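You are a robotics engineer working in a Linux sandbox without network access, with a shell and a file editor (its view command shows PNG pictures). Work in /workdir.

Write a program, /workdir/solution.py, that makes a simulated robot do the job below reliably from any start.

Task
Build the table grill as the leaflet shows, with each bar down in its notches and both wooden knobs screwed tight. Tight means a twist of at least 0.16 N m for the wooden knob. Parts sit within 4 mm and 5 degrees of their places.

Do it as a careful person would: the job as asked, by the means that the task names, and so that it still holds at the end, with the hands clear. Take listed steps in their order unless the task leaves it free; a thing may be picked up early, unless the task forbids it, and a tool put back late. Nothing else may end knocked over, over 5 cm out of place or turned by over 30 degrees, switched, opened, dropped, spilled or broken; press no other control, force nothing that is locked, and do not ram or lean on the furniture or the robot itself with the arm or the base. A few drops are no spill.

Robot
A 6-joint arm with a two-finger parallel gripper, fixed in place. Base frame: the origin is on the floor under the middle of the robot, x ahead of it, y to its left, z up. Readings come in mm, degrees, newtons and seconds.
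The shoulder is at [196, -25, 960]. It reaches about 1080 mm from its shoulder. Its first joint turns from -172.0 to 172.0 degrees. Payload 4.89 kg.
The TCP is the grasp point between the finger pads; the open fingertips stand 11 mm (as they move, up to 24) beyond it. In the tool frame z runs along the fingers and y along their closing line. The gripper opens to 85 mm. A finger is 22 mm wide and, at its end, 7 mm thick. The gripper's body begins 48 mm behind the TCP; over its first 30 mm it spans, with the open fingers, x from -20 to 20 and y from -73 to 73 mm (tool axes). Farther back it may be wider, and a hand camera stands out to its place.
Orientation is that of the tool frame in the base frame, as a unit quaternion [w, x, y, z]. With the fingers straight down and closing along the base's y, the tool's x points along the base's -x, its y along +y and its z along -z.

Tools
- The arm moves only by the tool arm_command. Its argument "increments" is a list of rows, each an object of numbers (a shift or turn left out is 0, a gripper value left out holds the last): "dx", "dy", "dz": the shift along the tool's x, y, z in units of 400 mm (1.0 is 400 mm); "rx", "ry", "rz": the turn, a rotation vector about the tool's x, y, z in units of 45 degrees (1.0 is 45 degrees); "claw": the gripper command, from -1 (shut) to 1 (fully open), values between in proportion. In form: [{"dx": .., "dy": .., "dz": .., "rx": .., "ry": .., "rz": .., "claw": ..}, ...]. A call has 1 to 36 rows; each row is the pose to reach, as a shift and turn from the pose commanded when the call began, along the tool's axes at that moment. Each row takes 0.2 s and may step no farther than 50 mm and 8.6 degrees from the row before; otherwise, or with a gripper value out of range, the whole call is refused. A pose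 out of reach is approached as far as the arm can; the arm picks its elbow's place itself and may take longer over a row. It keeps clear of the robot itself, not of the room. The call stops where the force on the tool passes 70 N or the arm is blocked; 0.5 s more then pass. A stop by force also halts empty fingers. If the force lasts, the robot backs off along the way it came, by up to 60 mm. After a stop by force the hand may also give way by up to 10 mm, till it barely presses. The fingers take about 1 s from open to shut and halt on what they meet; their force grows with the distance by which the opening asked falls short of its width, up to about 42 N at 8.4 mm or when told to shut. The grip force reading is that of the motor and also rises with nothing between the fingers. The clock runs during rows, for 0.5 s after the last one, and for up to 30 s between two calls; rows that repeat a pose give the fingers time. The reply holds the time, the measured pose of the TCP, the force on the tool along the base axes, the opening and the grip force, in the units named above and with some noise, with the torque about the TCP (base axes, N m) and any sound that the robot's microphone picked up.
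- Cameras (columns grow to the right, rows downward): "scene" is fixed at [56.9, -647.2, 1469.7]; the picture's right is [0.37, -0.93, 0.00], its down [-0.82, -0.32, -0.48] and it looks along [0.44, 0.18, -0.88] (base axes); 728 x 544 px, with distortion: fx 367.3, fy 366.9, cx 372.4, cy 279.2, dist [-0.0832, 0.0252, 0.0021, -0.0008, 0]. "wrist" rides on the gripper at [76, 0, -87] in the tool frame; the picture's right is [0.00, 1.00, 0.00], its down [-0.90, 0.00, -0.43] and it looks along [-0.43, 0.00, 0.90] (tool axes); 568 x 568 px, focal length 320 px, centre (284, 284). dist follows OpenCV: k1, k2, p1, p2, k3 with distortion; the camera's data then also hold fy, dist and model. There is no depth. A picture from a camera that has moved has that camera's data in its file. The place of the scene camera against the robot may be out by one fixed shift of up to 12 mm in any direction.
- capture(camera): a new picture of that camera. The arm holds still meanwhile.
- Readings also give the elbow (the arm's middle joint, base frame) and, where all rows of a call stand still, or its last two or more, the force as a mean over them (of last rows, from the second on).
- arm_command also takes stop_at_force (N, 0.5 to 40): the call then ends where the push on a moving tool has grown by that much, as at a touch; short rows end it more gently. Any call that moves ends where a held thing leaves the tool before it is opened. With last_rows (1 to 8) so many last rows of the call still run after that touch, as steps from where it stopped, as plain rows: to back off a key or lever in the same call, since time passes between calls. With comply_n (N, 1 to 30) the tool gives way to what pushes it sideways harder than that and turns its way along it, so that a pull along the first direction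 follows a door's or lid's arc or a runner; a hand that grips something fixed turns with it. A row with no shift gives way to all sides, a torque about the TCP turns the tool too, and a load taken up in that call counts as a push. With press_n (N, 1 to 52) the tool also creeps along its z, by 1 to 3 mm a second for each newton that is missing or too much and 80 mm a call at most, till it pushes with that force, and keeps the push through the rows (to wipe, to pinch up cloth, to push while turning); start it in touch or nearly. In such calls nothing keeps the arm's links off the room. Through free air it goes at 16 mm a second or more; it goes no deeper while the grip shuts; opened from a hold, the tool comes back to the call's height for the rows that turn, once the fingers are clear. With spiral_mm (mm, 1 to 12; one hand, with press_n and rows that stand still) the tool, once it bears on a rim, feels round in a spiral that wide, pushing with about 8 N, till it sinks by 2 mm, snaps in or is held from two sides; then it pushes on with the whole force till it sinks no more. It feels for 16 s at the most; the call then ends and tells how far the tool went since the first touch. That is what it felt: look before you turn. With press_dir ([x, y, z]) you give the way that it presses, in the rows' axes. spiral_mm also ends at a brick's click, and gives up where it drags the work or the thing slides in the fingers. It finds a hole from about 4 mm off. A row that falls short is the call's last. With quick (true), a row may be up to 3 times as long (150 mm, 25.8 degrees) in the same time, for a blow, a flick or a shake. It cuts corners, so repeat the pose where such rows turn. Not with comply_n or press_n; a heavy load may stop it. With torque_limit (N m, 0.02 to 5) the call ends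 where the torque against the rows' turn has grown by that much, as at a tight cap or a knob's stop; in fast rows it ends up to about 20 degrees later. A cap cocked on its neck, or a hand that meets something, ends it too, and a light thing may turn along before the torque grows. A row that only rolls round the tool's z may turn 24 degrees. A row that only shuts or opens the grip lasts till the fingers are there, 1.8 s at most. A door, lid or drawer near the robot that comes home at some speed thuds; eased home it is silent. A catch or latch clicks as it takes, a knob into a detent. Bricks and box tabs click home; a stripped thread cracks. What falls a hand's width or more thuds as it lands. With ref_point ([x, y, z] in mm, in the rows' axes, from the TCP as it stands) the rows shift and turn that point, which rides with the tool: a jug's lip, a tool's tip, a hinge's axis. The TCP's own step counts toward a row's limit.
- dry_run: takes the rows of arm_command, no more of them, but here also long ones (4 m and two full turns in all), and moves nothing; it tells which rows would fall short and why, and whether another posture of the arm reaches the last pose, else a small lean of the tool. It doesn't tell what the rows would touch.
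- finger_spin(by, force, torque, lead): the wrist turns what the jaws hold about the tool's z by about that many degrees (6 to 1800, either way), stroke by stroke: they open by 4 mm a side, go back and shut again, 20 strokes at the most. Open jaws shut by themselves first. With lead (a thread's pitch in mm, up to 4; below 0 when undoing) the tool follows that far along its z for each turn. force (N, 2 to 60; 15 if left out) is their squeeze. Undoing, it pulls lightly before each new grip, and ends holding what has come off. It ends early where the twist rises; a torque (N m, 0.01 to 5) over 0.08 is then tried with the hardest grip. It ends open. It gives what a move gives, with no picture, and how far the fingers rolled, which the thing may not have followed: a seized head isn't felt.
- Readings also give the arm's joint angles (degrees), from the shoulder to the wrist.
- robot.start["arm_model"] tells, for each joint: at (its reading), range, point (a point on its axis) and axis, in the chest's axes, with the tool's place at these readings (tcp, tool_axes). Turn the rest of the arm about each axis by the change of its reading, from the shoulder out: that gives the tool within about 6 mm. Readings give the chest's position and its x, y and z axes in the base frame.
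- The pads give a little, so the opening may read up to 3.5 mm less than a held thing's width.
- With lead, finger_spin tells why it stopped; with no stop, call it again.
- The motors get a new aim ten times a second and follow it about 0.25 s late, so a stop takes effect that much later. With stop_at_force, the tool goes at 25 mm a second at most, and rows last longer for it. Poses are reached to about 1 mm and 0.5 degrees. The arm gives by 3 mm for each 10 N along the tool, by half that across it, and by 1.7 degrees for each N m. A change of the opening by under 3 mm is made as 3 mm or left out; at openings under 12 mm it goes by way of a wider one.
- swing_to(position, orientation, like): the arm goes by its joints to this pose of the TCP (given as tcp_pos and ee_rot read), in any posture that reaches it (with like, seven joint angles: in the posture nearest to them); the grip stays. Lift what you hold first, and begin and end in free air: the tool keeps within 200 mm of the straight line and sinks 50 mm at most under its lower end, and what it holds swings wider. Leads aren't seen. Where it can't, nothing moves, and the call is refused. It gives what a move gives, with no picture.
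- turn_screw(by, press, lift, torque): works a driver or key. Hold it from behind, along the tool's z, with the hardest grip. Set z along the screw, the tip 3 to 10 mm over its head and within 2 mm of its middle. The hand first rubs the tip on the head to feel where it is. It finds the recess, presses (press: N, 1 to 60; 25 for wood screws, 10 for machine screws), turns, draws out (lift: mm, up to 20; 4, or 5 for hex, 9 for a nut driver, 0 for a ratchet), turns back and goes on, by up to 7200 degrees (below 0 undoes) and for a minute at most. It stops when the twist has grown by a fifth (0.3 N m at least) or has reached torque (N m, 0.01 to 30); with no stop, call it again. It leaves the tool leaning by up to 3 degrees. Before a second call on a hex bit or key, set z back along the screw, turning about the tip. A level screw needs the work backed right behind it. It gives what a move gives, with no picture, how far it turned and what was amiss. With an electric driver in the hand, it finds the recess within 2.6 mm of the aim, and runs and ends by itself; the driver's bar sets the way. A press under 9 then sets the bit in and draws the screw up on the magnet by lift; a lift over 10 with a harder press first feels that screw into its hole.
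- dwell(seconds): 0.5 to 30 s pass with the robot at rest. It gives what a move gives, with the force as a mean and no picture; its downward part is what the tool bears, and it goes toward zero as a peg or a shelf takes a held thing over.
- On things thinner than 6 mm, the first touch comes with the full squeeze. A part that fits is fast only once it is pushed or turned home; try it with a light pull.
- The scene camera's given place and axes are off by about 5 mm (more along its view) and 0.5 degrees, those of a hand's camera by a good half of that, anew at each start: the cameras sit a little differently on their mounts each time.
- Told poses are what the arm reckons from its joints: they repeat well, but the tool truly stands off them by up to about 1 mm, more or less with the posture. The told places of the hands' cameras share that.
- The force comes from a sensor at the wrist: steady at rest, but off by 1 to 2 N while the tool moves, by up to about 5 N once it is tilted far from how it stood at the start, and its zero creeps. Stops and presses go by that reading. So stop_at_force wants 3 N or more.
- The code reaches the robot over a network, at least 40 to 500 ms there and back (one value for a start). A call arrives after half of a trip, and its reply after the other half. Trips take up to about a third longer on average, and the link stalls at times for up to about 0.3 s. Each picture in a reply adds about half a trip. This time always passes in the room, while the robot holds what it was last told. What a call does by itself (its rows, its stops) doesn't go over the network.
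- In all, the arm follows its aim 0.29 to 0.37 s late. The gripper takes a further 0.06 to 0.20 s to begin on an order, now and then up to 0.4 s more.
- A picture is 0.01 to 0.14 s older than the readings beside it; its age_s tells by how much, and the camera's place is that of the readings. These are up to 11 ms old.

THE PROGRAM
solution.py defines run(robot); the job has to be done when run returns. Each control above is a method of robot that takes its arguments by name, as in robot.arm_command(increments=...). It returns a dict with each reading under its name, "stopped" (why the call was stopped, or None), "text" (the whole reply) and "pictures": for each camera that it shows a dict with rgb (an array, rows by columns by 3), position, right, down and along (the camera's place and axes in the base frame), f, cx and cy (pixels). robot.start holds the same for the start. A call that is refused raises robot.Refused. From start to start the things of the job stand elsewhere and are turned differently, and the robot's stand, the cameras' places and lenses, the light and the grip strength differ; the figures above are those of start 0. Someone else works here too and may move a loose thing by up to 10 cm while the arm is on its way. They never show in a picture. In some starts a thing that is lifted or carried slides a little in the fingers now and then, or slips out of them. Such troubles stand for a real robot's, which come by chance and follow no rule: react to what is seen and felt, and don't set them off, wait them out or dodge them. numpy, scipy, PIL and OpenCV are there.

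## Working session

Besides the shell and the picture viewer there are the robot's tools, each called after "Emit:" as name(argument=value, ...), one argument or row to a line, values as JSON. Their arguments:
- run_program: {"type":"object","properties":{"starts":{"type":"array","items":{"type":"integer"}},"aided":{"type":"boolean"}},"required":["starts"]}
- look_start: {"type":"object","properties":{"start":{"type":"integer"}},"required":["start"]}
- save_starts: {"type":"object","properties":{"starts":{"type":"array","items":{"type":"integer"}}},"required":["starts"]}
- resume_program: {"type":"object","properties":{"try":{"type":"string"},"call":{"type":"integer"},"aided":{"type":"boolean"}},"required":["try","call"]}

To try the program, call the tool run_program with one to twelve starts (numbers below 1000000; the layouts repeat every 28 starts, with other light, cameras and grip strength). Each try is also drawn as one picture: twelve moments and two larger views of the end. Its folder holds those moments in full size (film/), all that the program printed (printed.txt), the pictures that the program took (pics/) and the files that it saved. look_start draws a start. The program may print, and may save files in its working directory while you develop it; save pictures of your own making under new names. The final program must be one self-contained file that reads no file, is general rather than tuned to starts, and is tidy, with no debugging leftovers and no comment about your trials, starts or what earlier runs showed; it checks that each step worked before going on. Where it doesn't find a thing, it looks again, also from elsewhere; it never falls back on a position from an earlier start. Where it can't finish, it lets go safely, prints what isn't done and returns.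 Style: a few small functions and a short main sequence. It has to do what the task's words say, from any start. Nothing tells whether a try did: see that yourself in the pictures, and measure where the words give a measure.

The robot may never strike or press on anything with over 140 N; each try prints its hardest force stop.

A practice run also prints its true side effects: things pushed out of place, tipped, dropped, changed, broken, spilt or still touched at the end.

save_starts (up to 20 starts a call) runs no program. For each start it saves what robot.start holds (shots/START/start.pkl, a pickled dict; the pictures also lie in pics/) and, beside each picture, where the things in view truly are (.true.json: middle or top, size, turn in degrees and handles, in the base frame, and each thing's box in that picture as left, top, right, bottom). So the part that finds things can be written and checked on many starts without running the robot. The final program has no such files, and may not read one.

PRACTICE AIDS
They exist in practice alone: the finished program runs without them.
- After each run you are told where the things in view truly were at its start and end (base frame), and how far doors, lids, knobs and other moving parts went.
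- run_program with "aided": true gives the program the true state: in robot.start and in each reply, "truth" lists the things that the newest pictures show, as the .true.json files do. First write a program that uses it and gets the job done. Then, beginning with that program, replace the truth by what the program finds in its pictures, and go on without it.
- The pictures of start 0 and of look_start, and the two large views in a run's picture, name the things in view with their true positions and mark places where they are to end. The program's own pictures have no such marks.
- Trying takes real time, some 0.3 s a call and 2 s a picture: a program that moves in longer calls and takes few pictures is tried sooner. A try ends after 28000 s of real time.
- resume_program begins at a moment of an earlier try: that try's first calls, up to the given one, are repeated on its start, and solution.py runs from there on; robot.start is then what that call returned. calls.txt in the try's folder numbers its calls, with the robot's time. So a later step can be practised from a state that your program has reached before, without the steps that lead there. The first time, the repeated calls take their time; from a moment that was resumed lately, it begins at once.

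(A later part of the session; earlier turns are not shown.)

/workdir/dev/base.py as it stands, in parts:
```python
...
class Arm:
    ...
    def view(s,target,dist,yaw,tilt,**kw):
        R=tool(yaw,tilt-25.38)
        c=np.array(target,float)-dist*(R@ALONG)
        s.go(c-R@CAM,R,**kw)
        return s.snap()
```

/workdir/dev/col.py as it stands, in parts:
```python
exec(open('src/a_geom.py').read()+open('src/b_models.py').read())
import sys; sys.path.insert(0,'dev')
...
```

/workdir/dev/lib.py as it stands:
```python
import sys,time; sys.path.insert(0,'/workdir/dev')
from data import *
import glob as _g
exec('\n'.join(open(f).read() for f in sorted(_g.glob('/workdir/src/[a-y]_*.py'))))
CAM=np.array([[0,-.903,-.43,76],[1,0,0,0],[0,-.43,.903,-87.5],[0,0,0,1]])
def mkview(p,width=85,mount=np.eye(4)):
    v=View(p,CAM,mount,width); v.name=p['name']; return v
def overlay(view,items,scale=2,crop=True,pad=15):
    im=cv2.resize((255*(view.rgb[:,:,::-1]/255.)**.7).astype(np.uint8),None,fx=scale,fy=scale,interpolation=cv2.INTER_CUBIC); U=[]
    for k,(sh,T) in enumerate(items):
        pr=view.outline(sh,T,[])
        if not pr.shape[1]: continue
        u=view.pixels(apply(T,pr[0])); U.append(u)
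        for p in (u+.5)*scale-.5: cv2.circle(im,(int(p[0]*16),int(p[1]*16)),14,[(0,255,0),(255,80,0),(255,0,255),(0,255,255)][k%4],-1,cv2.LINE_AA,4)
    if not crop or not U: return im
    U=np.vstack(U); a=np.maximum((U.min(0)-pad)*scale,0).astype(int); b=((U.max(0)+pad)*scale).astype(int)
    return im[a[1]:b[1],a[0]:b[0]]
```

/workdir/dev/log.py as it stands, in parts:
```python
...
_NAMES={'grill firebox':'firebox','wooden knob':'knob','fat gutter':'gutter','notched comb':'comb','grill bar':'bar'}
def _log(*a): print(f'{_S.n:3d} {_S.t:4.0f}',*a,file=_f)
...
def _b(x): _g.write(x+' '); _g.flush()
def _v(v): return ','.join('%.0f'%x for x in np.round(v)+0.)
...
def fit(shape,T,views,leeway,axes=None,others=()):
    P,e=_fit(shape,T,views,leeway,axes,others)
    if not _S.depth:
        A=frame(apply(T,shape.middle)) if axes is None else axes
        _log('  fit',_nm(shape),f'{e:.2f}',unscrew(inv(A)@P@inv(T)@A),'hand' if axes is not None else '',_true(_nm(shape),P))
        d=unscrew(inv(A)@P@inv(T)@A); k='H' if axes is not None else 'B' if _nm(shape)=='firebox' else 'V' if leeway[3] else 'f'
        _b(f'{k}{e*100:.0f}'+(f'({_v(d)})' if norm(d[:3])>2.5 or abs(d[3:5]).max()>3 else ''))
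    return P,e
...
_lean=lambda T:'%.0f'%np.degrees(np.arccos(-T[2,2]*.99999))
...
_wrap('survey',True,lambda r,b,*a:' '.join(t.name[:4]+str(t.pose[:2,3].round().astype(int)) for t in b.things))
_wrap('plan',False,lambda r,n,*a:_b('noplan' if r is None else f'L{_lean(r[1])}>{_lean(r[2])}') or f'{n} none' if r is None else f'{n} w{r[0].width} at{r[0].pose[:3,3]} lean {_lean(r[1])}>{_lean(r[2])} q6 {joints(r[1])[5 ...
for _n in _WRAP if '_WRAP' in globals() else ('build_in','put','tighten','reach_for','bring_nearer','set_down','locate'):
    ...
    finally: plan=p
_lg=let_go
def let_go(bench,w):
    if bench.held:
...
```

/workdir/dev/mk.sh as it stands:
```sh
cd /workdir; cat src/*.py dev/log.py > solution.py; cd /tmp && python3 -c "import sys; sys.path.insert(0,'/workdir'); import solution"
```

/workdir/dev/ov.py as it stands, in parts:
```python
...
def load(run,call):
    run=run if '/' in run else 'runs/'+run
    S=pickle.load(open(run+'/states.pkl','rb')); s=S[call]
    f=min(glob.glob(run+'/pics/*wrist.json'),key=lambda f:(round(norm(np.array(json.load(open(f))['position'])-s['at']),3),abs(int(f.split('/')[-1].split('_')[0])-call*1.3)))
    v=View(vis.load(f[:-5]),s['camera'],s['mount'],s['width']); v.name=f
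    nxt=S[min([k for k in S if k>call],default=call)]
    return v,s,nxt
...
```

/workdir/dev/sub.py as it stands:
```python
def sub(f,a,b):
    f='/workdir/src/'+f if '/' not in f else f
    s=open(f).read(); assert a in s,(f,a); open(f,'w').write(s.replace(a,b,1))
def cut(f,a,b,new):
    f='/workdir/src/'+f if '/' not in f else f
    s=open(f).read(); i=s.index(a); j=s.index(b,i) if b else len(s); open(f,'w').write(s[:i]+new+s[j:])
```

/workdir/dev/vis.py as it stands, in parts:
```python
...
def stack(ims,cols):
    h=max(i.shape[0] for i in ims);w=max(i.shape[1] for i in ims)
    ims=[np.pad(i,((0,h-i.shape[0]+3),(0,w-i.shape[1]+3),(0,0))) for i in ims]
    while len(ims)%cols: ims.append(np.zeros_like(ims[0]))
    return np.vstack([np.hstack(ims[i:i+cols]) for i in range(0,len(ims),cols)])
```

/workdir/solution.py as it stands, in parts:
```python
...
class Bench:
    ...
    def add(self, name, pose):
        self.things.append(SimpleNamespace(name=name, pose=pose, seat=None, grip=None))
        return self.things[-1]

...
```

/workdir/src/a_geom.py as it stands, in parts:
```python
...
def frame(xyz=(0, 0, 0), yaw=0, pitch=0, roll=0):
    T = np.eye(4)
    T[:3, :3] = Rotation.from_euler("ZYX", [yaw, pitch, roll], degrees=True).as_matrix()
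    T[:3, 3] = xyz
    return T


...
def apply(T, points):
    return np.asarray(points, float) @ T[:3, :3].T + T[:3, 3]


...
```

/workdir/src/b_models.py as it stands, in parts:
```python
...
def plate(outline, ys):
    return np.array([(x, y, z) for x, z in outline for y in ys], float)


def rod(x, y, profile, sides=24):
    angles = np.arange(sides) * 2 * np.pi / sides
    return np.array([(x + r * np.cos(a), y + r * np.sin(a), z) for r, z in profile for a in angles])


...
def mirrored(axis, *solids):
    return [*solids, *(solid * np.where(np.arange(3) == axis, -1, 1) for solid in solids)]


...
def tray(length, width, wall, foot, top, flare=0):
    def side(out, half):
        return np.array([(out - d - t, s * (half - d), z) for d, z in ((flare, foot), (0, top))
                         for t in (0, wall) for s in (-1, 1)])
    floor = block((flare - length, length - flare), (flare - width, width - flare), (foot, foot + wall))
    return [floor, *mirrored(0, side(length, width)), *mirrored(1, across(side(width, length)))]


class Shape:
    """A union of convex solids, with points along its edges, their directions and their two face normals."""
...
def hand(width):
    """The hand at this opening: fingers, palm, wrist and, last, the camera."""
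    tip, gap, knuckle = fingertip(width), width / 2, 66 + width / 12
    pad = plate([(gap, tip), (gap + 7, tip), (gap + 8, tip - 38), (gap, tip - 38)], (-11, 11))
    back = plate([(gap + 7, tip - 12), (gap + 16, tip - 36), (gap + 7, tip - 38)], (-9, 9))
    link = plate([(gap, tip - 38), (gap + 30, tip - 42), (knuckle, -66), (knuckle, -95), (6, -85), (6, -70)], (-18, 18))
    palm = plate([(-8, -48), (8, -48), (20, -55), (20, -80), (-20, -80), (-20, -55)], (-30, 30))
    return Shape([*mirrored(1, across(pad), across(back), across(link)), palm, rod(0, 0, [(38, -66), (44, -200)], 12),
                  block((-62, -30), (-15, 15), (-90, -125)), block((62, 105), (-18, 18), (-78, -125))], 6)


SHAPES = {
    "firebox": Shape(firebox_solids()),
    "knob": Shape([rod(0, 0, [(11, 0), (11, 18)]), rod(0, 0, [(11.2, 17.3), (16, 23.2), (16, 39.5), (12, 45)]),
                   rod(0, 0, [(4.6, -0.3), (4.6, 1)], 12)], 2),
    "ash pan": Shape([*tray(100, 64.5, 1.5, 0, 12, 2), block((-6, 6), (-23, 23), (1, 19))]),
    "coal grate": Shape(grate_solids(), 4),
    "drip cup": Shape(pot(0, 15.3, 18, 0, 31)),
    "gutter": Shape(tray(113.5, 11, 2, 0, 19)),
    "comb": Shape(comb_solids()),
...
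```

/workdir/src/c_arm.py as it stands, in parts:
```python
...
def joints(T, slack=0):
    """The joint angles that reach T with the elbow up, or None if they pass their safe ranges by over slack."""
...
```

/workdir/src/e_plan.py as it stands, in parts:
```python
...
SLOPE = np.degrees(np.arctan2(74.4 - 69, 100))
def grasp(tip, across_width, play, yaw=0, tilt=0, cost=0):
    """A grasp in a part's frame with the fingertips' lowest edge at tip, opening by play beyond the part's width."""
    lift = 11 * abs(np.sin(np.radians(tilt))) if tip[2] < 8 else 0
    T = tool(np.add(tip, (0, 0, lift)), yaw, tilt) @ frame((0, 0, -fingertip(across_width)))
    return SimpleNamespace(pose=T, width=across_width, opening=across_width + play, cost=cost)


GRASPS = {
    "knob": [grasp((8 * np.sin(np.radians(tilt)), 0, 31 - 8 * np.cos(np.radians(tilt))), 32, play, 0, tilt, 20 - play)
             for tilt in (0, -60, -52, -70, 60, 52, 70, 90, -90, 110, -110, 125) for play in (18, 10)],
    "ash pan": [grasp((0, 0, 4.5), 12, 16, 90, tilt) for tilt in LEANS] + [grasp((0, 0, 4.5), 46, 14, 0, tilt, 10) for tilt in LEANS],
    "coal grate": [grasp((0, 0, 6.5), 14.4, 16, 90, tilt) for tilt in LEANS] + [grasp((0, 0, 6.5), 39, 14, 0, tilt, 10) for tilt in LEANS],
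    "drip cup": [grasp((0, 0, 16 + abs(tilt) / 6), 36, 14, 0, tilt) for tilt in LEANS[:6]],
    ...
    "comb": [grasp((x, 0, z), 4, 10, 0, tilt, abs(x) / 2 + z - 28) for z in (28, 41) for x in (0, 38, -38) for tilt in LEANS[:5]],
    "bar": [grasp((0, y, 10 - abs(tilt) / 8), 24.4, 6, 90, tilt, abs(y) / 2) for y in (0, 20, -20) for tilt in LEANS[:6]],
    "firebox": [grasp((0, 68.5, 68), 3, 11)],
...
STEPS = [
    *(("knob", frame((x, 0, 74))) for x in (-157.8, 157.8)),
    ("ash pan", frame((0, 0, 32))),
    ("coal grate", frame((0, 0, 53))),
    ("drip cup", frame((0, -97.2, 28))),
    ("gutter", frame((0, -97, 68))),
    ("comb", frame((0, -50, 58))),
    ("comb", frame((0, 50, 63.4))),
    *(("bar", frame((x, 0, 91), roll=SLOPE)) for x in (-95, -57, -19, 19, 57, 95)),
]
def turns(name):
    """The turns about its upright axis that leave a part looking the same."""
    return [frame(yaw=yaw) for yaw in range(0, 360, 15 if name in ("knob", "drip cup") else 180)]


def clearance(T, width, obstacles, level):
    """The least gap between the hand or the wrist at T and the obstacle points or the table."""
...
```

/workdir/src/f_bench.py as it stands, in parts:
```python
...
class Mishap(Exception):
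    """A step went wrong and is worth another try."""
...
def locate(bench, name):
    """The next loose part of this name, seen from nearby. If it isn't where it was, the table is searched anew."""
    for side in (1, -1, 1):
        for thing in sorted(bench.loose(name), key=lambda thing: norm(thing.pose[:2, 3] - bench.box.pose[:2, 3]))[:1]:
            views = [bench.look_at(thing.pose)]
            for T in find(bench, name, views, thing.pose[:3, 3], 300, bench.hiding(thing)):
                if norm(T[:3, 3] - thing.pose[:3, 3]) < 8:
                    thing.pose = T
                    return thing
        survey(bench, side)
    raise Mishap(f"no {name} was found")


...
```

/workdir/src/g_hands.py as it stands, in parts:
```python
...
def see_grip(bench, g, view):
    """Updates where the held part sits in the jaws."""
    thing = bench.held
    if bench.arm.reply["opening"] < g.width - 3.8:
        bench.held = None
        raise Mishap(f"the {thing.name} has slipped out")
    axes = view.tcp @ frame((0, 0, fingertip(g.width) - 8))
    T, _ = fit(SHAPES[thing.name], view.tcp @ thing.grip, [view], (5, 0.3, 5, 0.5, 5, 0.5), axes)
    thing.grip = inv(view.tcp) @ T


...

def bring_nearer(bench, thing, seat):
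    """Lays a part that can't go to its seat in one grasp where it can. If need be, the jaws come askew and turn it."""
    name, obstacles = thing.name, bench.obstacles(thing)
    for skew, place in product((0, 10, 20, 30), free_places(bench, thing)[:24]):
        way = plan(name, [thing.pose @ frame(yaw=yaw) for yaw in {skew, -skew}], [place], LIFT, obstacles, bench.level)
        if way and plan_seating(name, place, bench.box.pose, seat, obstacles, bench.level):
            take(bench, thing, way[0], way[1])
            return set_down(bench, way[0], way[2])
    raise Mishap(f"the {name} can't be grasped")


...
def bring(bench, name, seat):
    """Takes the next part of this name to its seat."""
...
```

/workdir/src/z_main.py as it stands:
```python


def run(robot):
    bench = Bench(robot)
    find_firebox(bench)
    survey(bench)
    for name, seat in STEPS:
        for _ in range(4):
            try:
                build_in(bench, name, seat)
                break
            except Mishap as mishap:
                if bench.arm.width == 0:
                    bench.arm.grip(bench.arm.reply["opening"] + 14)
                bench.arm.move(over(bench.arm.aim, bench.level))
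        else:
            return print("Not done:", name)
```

View /workdir/dev/t.png

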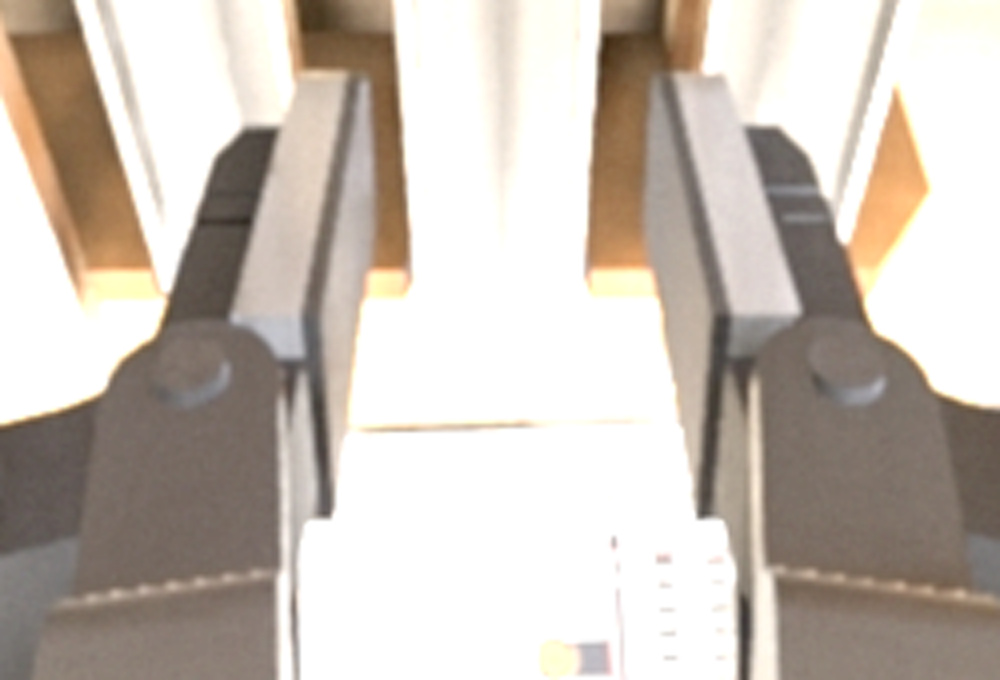

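```bash
cd /workdir; export OMP_NUM_THREADS=1; cat > dev/e.py <<'E'
from sub import *
sub('b_models.py',"back = plate([(gap + 7, tip - 12), (gap + 16, tip - 36), (gap + 7, tip - 38)], (-9, 9))",
"back = plate([(gap + 7, tip - 6), (gap + 12, tip - 6), (gap + 14, tip - 9), (gap + 16, tip - 38), (gap + 7, tip - 38)], (-7.5, 7.5))")
sub('e_plan.py','grasp((0, y, 10 - abs(tilt) / 8), 24.4, 6, 90, tilt, abs(y) / 2)','grasp((0, y, 18.3 + abs(tilt) / 8), 24.4, 6, 90, tilt, abs(y) / 2)')
E
(cd dev; python3 e.py); cat > dev/p3.py <<'E'
from ov import *
np.set_printoptions(precision=1,suppress=True,linewidth=200)
S=pickle.load(open('runs/020_start10/states.pkl','rb')); s=S[332]
things=s['things']; bars=[t for t in things if t[0]=='bar']; b=min(bars,key=lambda t:norm(t[1][:2,3]-s['box'][:2,3]))
seat=STEPS[8][1]
for g in GRASPS['bar'][:3]:
  for P in (b[1],s['box']@seat):
    for turn in turns('bar'):
        T=P@turn@g.pose
        print(joints(T) is not None,[(t[0],round(clearance(T,g.opening,apply(t[1],SHAPES[t[0]].skin),s['level']),1)) for t in things if t is not b and clearance(T,g.opening,apply(t[1],SHAPES[t[0]].skin),s['level'])<12][:6])
E
python3 dev/p3.py
```

```text
True [('knob', np.float64(3.0)), ('bar', np.float64(1.8))]
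True [('knob', np.float64(3.0)), ('bar', np.float64(1.8))]
True []
False []
True [('knob', np.float64(3.9)), ('bar', np.float64(1.5))]
True [('knob', np.float64(3.8)), ('bar', np.float64(1.5))]
True []
False []
True [('knob', np.float64(3.8)), ('bar', np.float64(1.5))]
True [('knob', np.float64(3.9)), ('bar', np.float64(1.5))]
True []
False []
```

```bash
cd /workdir; cat runs/020_start10/printed.txt | head; python3 - <<'E'
import pickle
S=pickle.load(open('runs/020_start10/states.pkl','rb'))
print(list(S)[-30:])
for t in S[330]['truth']: print({k:v for k,v in t.items() if k!='box'})
E
```

```text
Not done: bar
[256, 259, 261, 264, 270, 275, 280, 293, 295, 297, 299, 301, 303, 305, 307, 309, 311, 313, 316, 322, 327, 330, 332, 335, 339, 342, 346, 349, 353, 356]
{'name': 'grill firebox', 'centre': [730.0, 103.0, 793.0], 'size': [344.0, 189.0, 86.0], 'yaw': -89.0, 'tilt': 0, 'foot_top_z': [750.0, 836.0]}
{'name': 'ash pan', 'centre': [756.0, 104.0, 791.0], 'size': [200.0, 129.0, 19.0], 'yaw': 92.0, 'tilt': 0, 'foot_top_z': [782.0, 801.0]}
{'name': 'coal grate', 'centre': [756.0, 104.0, 813.0], 'size': [226.0, 130.0, 21.0], 'yaw': -89.0, 'tilt': 0, 'foot_top_z': [803.0, 824.0]}
{'name': 'notched comb', 'centre': [804.0, 105.0, 839.0], 'size': [252.0, 4.0, 51.0], 'yaw': -89.0, 'tilt': 0, 'foot_top_z': [814.0, 865.0]}
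{'name': 'notched comb', 'centre': [705.0, 102.0, 834.0], 'size': [252.0, 4.0, 51.0], 'yaw': -88.0, 'tilt': 0, 'foot_top_z': [809.0, 860.0]}
{'name': 'grill bar', 'centre': [758.0, -126.0, 791.0], 'size': [24.0, 190.0, 23.0], 'yaw': -92.0, 'tilt': 0, 'foot_top_z': [780.0, 803.0]}
{'name': 'grill bar', 'centre': [757.0, -164.0, 791.0], 'size': [24.0, 190.0, 23.0], 'yaw': -92.0, 'tilt': 0, 'foot_top_z': [780.0, 803.0]}
{'name': 'grill bar', 'centre': [756.0, -202.0, 791.0], 'size': [24.0, 190.0, 23.0], 'yaw': -92.0, 'tilt': 0, 'foot_top_z': [780.0, 803.0]}
{'name': 'grill bar', 'centre': [755.0, -240.0, 791.0], 'size': [24.0, 190.0, 23.0], 'yaw': -92.0, 'tilt': 0, 'foot_top_z': [780.0, 803.0]}
{'name': 'grill bar', 'centre': [753.0, -278.0, 791.0], 'size': [24.0, 190.0, 23.0], 'yaw': -92.0, 'tilt': 0, 'foot_top_z': [780.0, 803.0]}
{'name': 'grill bar', 'centre': [752.0, -316.0, 791.0], 'size': [24.0, 190.0, 23.0], 'yaw': -92.0, 'tilt': 0, 'foot_top_z': [780.0, 803.0]}
{'name': 'drip cup', 'centre': [658.0, 102.0, 793.0], 'size': [36.0, 36.0, 31.0], 'yaw': -143.0, 'tilt': 0, 'foot_top_z': [778.0, 809.0]}
{'name': 'fat gutter', 'centre': [657.0, 105.0, 833.0], 'size': [227.0, 22.0, 19.0], 'yaw': 91.0, 'tilt': 3, 'foot_top_z': [818.0, 847.0]}
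{'name': 'wooden knob', 'centre': [759.0, -54.0, 839.0], 'size': [32.0, 32.0, 45.0], 'yaw': 59.0, 'tilt': 0, 'foot_top_z': [816.0, 861.0]}
{'name': 'wooden knob', 'centre': [751.0, 261.0, 839.0], 'size': [32.0, 32.0, 45.0], 'yaw': -23.0, 'tilt': 0, 'foot_top_z': [816.0, 861.0]}
{'name': 'comb stand', 'centre': [550.0, 168.0, 758.0], 'size': [150.0, 66.0, 17.0], 'yaw': -83.0, 'tilt': 0, 'foot_top_z': [750.0, 767.0]}
```

```bash
cd /workdir; export OMP_NUM_THREADS=1; cat > dev/resume.py <<'E'
# usage: resume.py run capture_call step  -> solution.py that restores the bench from that state and goes on at STEPS[step]
import sys,pickle,subprocess,numpy as np
run,call,step=sys.argv[1],int(sys.argv[2]),int(sys.argv[3])
s=pickle.load(open(f'runs/{run}/states.pkl','rb'))[call]
subprocess.run(['sh','dev/mk.sh'])
L=lambda a:'None' if a is None else 'np.array(%r)'%np.round(a,9).tolist()
code=f'''
def find_firebox(bench):
    global survey
    bench.mount,bench.camera,bench.level={L(s['mount'])},{L(s['camera'])},{s['level']}
    for n,T,seat in [{','.join('(%r,%s,%s)'%(n,L(T),L(seat)) for n,T,seat,_ in s['things'])}]:
        t=bench.add(n,T); t.seat=seat
        if seat is not None: t.seat=min((S for m,S in STEPS if m==n),key=lambda S:norm(S-seat)); t.done=True
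        if n not in('firebox','leaflet'): bench.ground=np.r_[bench.ground,apply(T,SHAPES[n].points)[:,:2]]
    bench.box=bench.things[0]; del STEPS[:{step}]
    old=survey
    def survey(*a):
        global survey
        survey=old
'''
open('solution.py','a').write(code)
E
python3 - <<'E'
import sys; sys.path.insert(0,'dev')
from sub import *
f='/workdir/dev/log.py'
sub(f,"_lg=let_go\n",'''_sg=see_grip
def see_grip(bench,g,view):
    th=bench.held; sh=SHAPES[th.name]; N=view.tcp@inv(g.pose); c=apply(N,(0,0,11.5) if th.name=='bar' else sh.middle)
    L=[t for t in _S.truth if _NAMES.get(t['name'],t['name'])==th.name]
    if L:
        t=min(L,key=lambda t:norm(c-t['centre'])); d=(np.array(t['centre'])+(0,0,.3)-c)@view.tcp[:3,:3]; dt=t['tilt']-np.degrees(np.arccos(N[2,2]*.99999))
        _log('  in hand true',d,round(dt))
        if norm(d)>2.2 or abs(dt)>2: _b(f'T({_v(d)};{dt:.0f})')
    return _sg(bench,g,view)
_lg=let_go
''')
E
python3 dev/resume.py 020_start10 330 8; sed -n 326,332p runs/020_start10/calls.txt
```

```text
326 1095.6 s arm_command
327 1095.7 s capture
328 1097.0 s arm_command
329 1102.2 s arm_command
330 1102.3 s capture
331 1105.0 s arm_command
332 1105.1 s capture
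```

Emit:
resume_program(
  try="runs/020_start10",
  call=329,
  aided=true,
)

```text
start 10: the program crashed; ended at 1102 s after 0 calls; force stops 0; side effects: none; picture: runs/022_start10/film.png
truly, at the start (base frame, mm): grill firebox middle [731.0, 100.0, 793.0], turned -90.0 degrees; ash pan middle [618.0, 436.0, 759.0], turned 122.0 degrees; coal grate middle [834.0, 425.0, 760.0], turned -76.0 degrees; notched comb middle [530.0, 166.0, 781.0], turned -83.0 degrees; notched comb middle [568.0, 170.0, 781.0], turned -83.0 degrees; grill bar middle [758.0, -126.0, 791.0], turned -92.0 degrees; grill bar middle [757.0, -164.0, 791.0], turned -92.0 degrees; grill bar middle [756.0, -202.0, 791.0], turned -92.0 degrees; grill bar middle [755.0, -240.0, 791.0], turned -92.0 degrees; grill bar middle [753.0, -278.0, 791.0], turned -92.0 degrees; grill bar middle [752.0, -316.0, 791.0], turned -92.0 degrees; drip cup middle [560.0, -19.0, 765.0], turned -170.0 degrees; fat gutter middle [553.0, -234.0, 759.0], turned 87.0 degrees; wooden knob middle [907.0, -313.0, 766.0], turned 136.0 degrees; wooden knob middle [619.0, -129.0, 766.0], turned 63.0 degrees; comb stand middle [549.0, 168.0, 758.0], turned -83.0 degrees
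truly, at the end (base frame, mm): grill firebox middle [730.0, 103.0, 793.0], turned -89.0 degrees; ash pan middle [756.0, 104.0, 791.0], turned 92.0 degrees; coal grate middle [756.0, 104.0, 813.0], turned -89.0 degrees; notched comb middle [804.0, 105.0, 839.0], turned -89.0 degrees; notched comb middle [705.0, 102.0, 834.0], turned -88.0 degrees; grill bar middle [758.0, -126.0, 791.0], turned -92.0 degrees; grill bar middle [757.0, -164.0, 791.0], turned -92.0 degrees; grill bar middle [756.0, -202.0, 791.0], turned -92.0 degrees; grill bar middle [755.0, -240.0, 791.0], turned -92.0 degrees; grill bar middle [753.0, -278.0, 791.0], turned -92.0 degrees; grill bar middle [752.0, -316.0, 791.0], turned -92.0 degrees; drip cup middle [658.0, 102.0, 793.0], turned -143.0 degrees; fat gutter middle [657.0, 105.0, 833.0], turned 91.0 degrees; wooden knob middle [759.0, -54.0, 839.0], turned 59.0 degrees; wooden knob middle [751.0, 261.0, 839.0], turned -23.0 degrees; comb stand middle [550.0, 168.0, 758.0], turned -83.0 degrees
Traceback (most recent call last):
  File "solution.py", line 1074, in run
    try: _run(_R(robot))
         ~~~~^^^^^^^^^^^
  File "solution.py", line 970, in run
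    bench = Bench(robot)
  File "solution.py", line 1070, in _i
    def _i(s,r): _init(s,r); _S.bench=s
                 ~~~~~^^^^^
  File "solution.py", line 627, in __init__
    self.camera = inv(self.arm.pose) @ camera_pose(robot.start["pictures"]["wrist"])
                                                   ~~~~~~~~~~~~~~~~~~~~~~~^^^^^^^^^
KeyError: 'wrist'
```

```bash
cd /workdir; python3 - <<'E'
import sys; sys.path.insert(0,'dev')
from sub import *
sub('/workdir/dev/resume.py',"def find_firebox(bench):","""_run2=run
def run(robot):
    robot.start['pictures']=dict(wrist=dict(right=(1,0,0),down=(0,1,0),along=(0,0,1),position=(0,0,0))); _run2(robot)
def find_firebox(bench):""")
E
python3 dev/resume.py 020_start10 330 8
```

```text
(no output)
```

Emit:
resume_program(
  try="runs/020_start10",
  call=329,
  aided=true,
)

```text
start 10: the program ran to its end; ended at 1315 s after 114 calls; force stops 0; side effects: none; picture: runs/023_start10/film.png
truly, at the start (base frame, mm): grill firebox middle [731.0, 100.0, 793.0], turned -90.0 degrees; ash pan middle [618.0, 436.0, 759.0], turned 122.0 degrees; coal grate middle [834.0, 425.0, 760.0], turned -76.0 degrees; notched comb middle [530.0, 166.0, 781.0], turned -83.0 degrees; notched comb middle [568.0, 170.0, 781.0], turned -83.0 degrees; grill bar middle [758.0, -126.0, 791.0], turned -92.0 degrees; grill bar middle [757.0, -164.0, 791.0], turned -92.0 degrees; grill bar middle [756.0, -202.0, 791.0], turned -92.0 degrees; grill bar middle [755.0, -240.0, 791.0], turned -92.0 degrees; grill bar middle [753.0, -278.0, 791.0], turned -92.0 degrees; grill bar middle [752.0, -316.0, 791.0], turned -92.0 degrees; drip cup middle [560.0, -19.0, 765.0], turned -170.0 degrees; fat gutter middle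 [553.0, -234.0, 759.0], turned 87.0 degrees; wooden knob middle [907.0, -313.0, 766.0], turned 136.0 degrees; wooden knob middle [619.0, -129.0, 766.0], turned 63.0 degrees; comb stand middle [549.0, 168.0, 758.0], turned -83.0 degrees
truly, at the end (base frame, mm): grill firebox middle [730.0, 103.0, 793.0], turned -89.0 degrees; ash pan middle [756.0, 104.0, 791.0], turned 92.0 degrees; coal grate middle [756.0, 104.0, 813.0], turned -89.0 degrees; notched comb middle [805.0, 105.0, 839.0], turned -88.0 degrees; notched comb middle [705.0, 102.0, 835.0], turned -89.0 degrees; grill bar middle [754.0, 198.0, 854.0], turned -88.0 degrees; grill bar middle [754.0, 160.0, 854.0], turned -88.0 degrees; grill bar middle [754.0, 122.0, 853.0], turned -89.0 degrees; grill bar middle [755.0, 84.0, 853.0], turned -89.0 degrees; grill bar middle [756.0, 46.0, 853.0], turned -89.0 degrees; grill bar middle [757.0, 9.0, 853.0], turned -89.0 degrees; drip cup middle [658.0, 102.0, 793.0], turned -143.0 degrees; fat gutter middle [657.0, 105.0, 833.0], turned 91.0 degrees; wooden knob middle [759.0, -54.0, 839.0], turned 59.0 degrees; wooden knob middle [751.0, 261.0, 839.0], turned -23.0 degrees; comb stand middle [550.0, 168.0, 758.0], turned -83.0 degrees
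```

```bash
cd /workdir; cat runs/023_start10/brief.txt; grep -E "stop_a=4|in hand|let go" runs/023_start10/log.txt | cut -c1-130 | head -24
```

```text
0 bar: f83 H63 B78 SP[2.2,-1.8,-0.4] z93.9 V82(2,-1,4,-2,3,0) B73 V65(3,1,-2,-2,0,0) 
19 bar: f81 H74 B70 z92.7 V83(1,0,2,2,2,0) B73 V78 
37 bar: f81 H70 B66 z92.7 V81 B69 V81 
55 bar: f82 H63 B67 z92.3 V72(1,0,3,2,1,1) B66 V75(0,0,3,0,1,0) 
73 bar: f80 H66 B67 z92.9 V83(1,0,2,0,1,1) B62 V74 
91 bar: f80 H68(3,0,-6,-1,3,0) B76 SP[-0.7,-0.3,-5.5] T(1,0,0;-2) H79(-2,0,5,0,0,0) B70 z92.9 V83(1,0,3,0,2,0) B63 V78 
END 114 t1315 cpu9
  11 1122   in hand true [-0.1  0.4  0.1] 0
 12 1126     arm_co stop_a=4 [753.9 199.1 886.2] F [-0.8 -0.6  0.1] Mz -0.02 w 24.0 row 18: the force on the tool
 13 1134   let go at z 93.9
 30 1162   in hand true [ 0.3 -0.2  0.3] 0
 31 1167     arm_co stop_a=4 [751.6 160.6 884.6] F [-0.4  0.   0.3] Mz 0.0 w 24.0 row 18: the force on the tool
 31 1167   let go at z 92.7
 48 1194   in hand true [ 0.4  0.1 -0.6] 0
 49 1199     arm_co stop_a=4 [751.5 122.2 884.3] F [-0.9  0.2 -0.1] Mz 0.03 w 24.0 row 19: the force on the tool
 49 1199   let go at z 92.7
 66 1227   in hand true [-0.5 -0.5  1.2] 0
 67 1231     arm_co stop_a=4 [752.7  84.3 884.9] F [-0.7 -0.3  0.2] Mz -0.02 w 24.0 row 17: the force on the tool
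 67 1231   let go at z 92.3
 84 1259   in hand true [-0.  -0.5  1. ] 0
 85 1264     arm_co stop_a=4 [754.5  46.5 885.2] F [-1.6 -0.5  0.3] Mz -0.02 w 24.0 row 18: the force on the tool
 85 1264   let go at z 92.9
102 1292   in hand true [0.9 0.4 1. ] 0
103 1296     arm_co stop_a=4 [757.9   9.1 890.2] F [-0.8  0.2  0.4] Mz 0.11 w 24.0 row 12: the force on the tool
107 1303   in hand true [ 1.1  0.5 -0.2] -2
108 1307     arm_co stop_a=4 [754.5   8.8 884.5] F [-1.3  0.6 -0.6] Mz 0.01 w 24.0 row 18: the force on the tool
108 1307   let go at z 92.9
```

View /workdir/runs/023_start10/film.png

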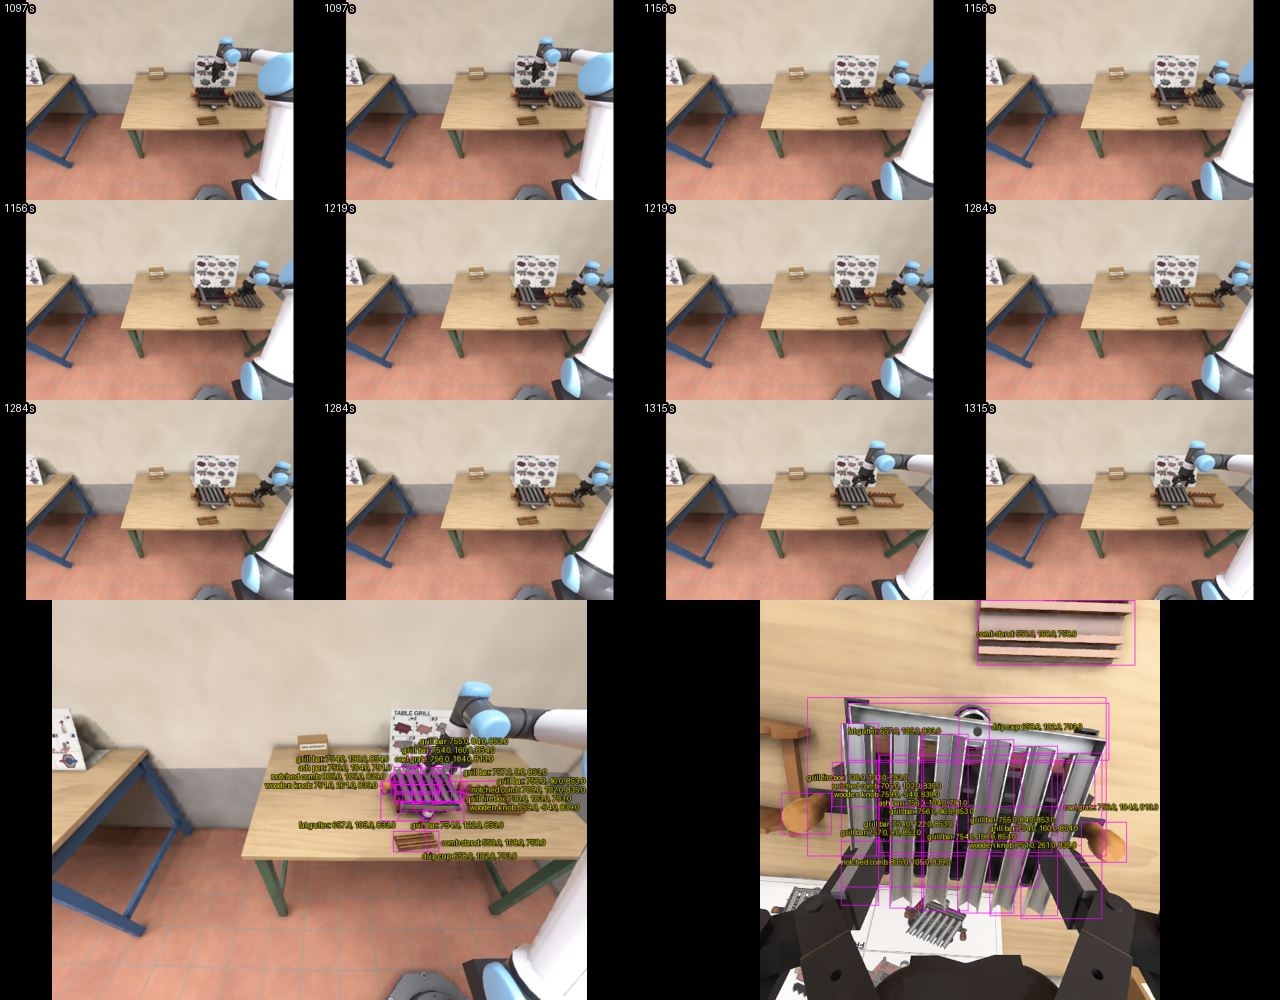

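```bash
cd /workdir; export OMP_NUM_THREADS=1; grep -E "fit .* hand" runs/020_start10/log.txt | cut -c1-100; python3 - <<'E'
import sys; sys.path.insert(0,'dev')
from sub import *
sub('b_models.py','"gutter": Shape(tray(113.5, 11, 2, 0, 19)),','"gutter": Shape([*tray(113.5, 11, 2, 0, 19), rod(0, 0, [(4.5, 1), (4.5, 2.3)], 12)]),')
sub('e_plan.py','frame((0, -50, 58))','frame((0, -50, 59))')
sub('e_plan.py','frame((0, 50, 63.4))','frame((0, 50, 64.4))')
sub('e_plan.py','frame((x, 0, 91), roll=SLOPE)','frame((x, 0, 92), roll=SLOPE)')
E
cat > dev/h1.py <<'E'
from ov import *
ims=[]
for a in sys.argv[2:]:
    run,call=a.split(':'); v,s,n=load(run,int(call))
    nm,_,_,grip=next(t for t in s['things'] if t[3] is not None)
    ims.append(overlay(v,[(SHAPES[nm],v.tcp@grip)],1.3,crop=False)[:680,200:540])
cv2.imwrite('dev/t.png',vis.stack(ims,int(sys.argv[1])))
E
python3 dev/h1.py 4 020_start10:{97,178,196,214,232,250,322} 023_start10:102
```

```text
100  258   fit knob 0.75 [ 0.2  0.5  2.2 -0.1  3.9  0.2] hand true[ 2.  -3.5  2.2] tilt0
147  520   fit knob 0.66 [0.6 0.4 0.7 0.3 0.  0.2] hand true[-0.1  0.2  1. ] tilt0
179  751   fit ash pan 0.86 [ 0.2  0.2 -0.8 -0.4  0.1 -0.2] hand true[-0.1 -0.3 -1.6] tilt0
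197  788   fit coal grate 0.74 [ 0.7  0.1  0.1 -0.2  0.4 -0.2] hand true[ 0.5  0.1 -1.2] tilt0
215  822   fit drip cup 0.71 [ 0.3  0.5  0.3  0.1 -1.4 -0.5] hand true[ 0.1 -0.4 -1.3] tilt0
233  862   fit gutter 0.80 [-4.1  0.4  9.4  0.2 -0.2  0.1] hand true[1.2 2.4 8.9] tilt1
251  900   fit comb 0.59 [-0.6  0.4 -0.7  0.4  1.   0.4] hand true[ 1.4  0.5 -1.2] tilt0
270  942   fit comb 0.59 [ 4.   0.3 -5.2 -0.3 -5.6  0.5] hand true[ 1.3 -2.4 -6.1] tilt0
275  968   fit comb 0.63 [ 1.2  0.3 -2.9 -0.1 -4.5 -0.3] hand true[ 0.5 -2.3 -8.4] tilt1
280  986   fit comb 0.74 [-0.4 -0.   3.6  0.3 -2.7  0.1] hand true[ 0.8 -3.  -5. ] tilt1
322 1083   fit comb 0.56 [-1.9  0.5 -1.6 -0.1  0.4  0.4] hand true[ 0.6  0.6 -1.9] tilt0Traceback (most recent call last):
  File "/workdir/dev/h1.py", line 4, in <module>
    run,call=a.split(':'); v,s,n=load(run,int(call))
                                 ~~~~^^^^^^^^^^^^^^^
  File "/workdir/dev/ov.py", line 6, in load
    S=pickle.load(open(run+'/states.pkl','rb')); s=S[call]
                                                   ~^^^^^^
KeyError: 97
```

```bash
cd /workdir; export OMP_NUM_THREADS=1; python3 dev/h1.py 4 020_start10:{100,179,197,215,233,251,270} 023_start10:102
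```

```text
(no output)
```

View /workdir/dev/t.png

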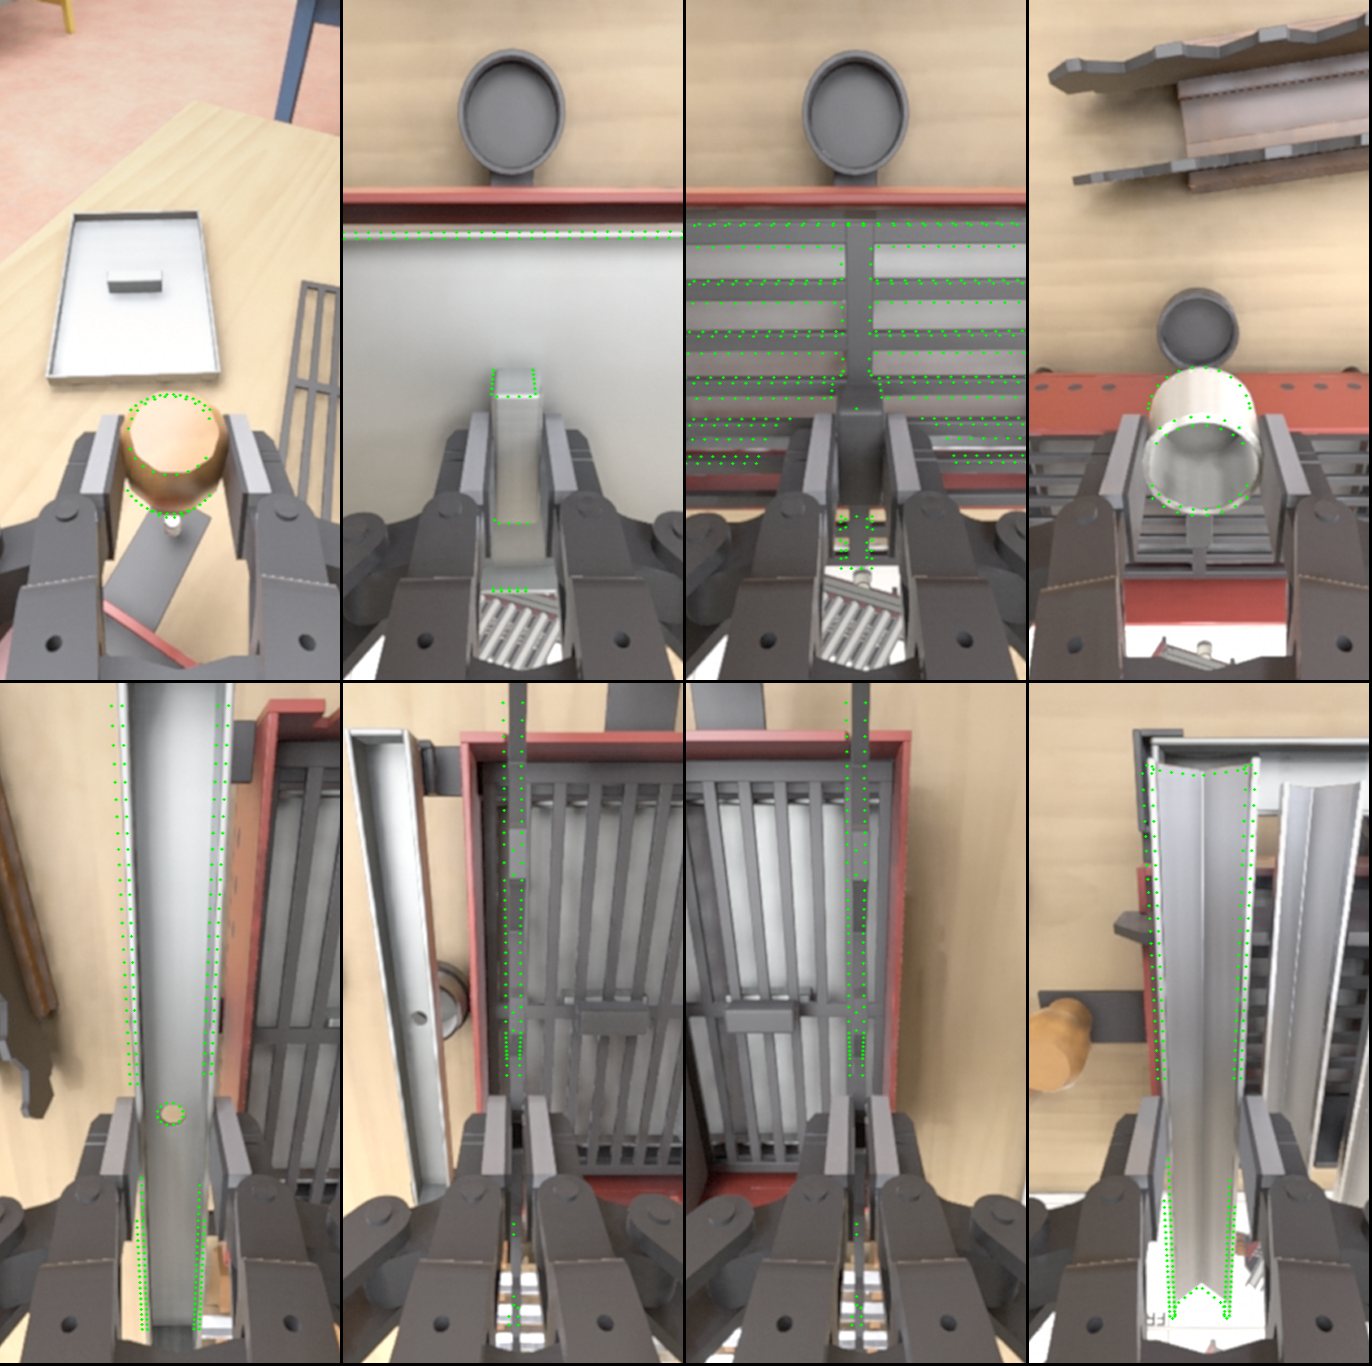

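```bash
cd /workdir; export OMP_NUM_THREADS=1; python3 - <<'E'
import sys; sys.path.insert(0,'dev')
from sub import *
sub('b_models.py','[(4.5, 1), (4.5, 2.3)], 12)]','[(4, 1), (4, 2.3)], 16)]')
sub('g_hands.py','''    T, _ = fit(SHAPES[thing.name], view.tcp @ thing.grip, [view], (5, 0.3, 5, 0.5, 5, 0.5), axes)
    thing.grip = inv(view.tcp) @ T
''','''    (_, kept), (T, slid) = (fit(SHAPES[thing.name], view.tcp @ thing.grip, [view], (mm, 0.5, mm, 0.5, mm, 0.5), axes) for mm in (0.5, 6))
    if slid > kept + 0.12:
        thing.grip = inv(view.tcp) @ T
''')
sub('g_hands.py','''        bring_nearer(bench, thing, seat)
        raise Mishap(f"the {name} had to be laid nearer")
''','''        bring_nearer(bench, thing, seat)
        return bring(bench, name, seat)
''')
sub('f_bench.py','if norm(T[:3, 3] - thing.pose[:3, 3]) < 8:','if norm(apply(T - thing.pose, SHAPES[name].middle)) < 12:')
sub('z_main.py','return print("Not done:", name)','print("Not done:", name)')
sub('z_main.py','range(4)','range(3)')
f='/workdir/dev/log.py'
sub(f,"    return _sg(bench,g,view)\n","    g0=th.grip; _sg(bench,g,view)\n    if th.grip is not g0: _b('SLID')\n")
sub(f,"_b(f'{k}{e*100:.0f}'+(f'({_v(d)})' if norm(d[:3])>2.5 or abs(d[3:5]).max()>3 else ''))","big=norm(d[:3])>(4 if k in 'VH' else 2.5) or abs(d[3:5]).max()>4\n        if big or e<.5: _b(f'{k}{e*100:.0f}'+(f'({_v(d)})' if big else ''))")
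sub(f,"_b('noplan' if r is None else f'L{_lean(r[1])}>{_lean(r[2])}') or ","")
E
sh dev/mk.sh
```

```text
(no output)
```

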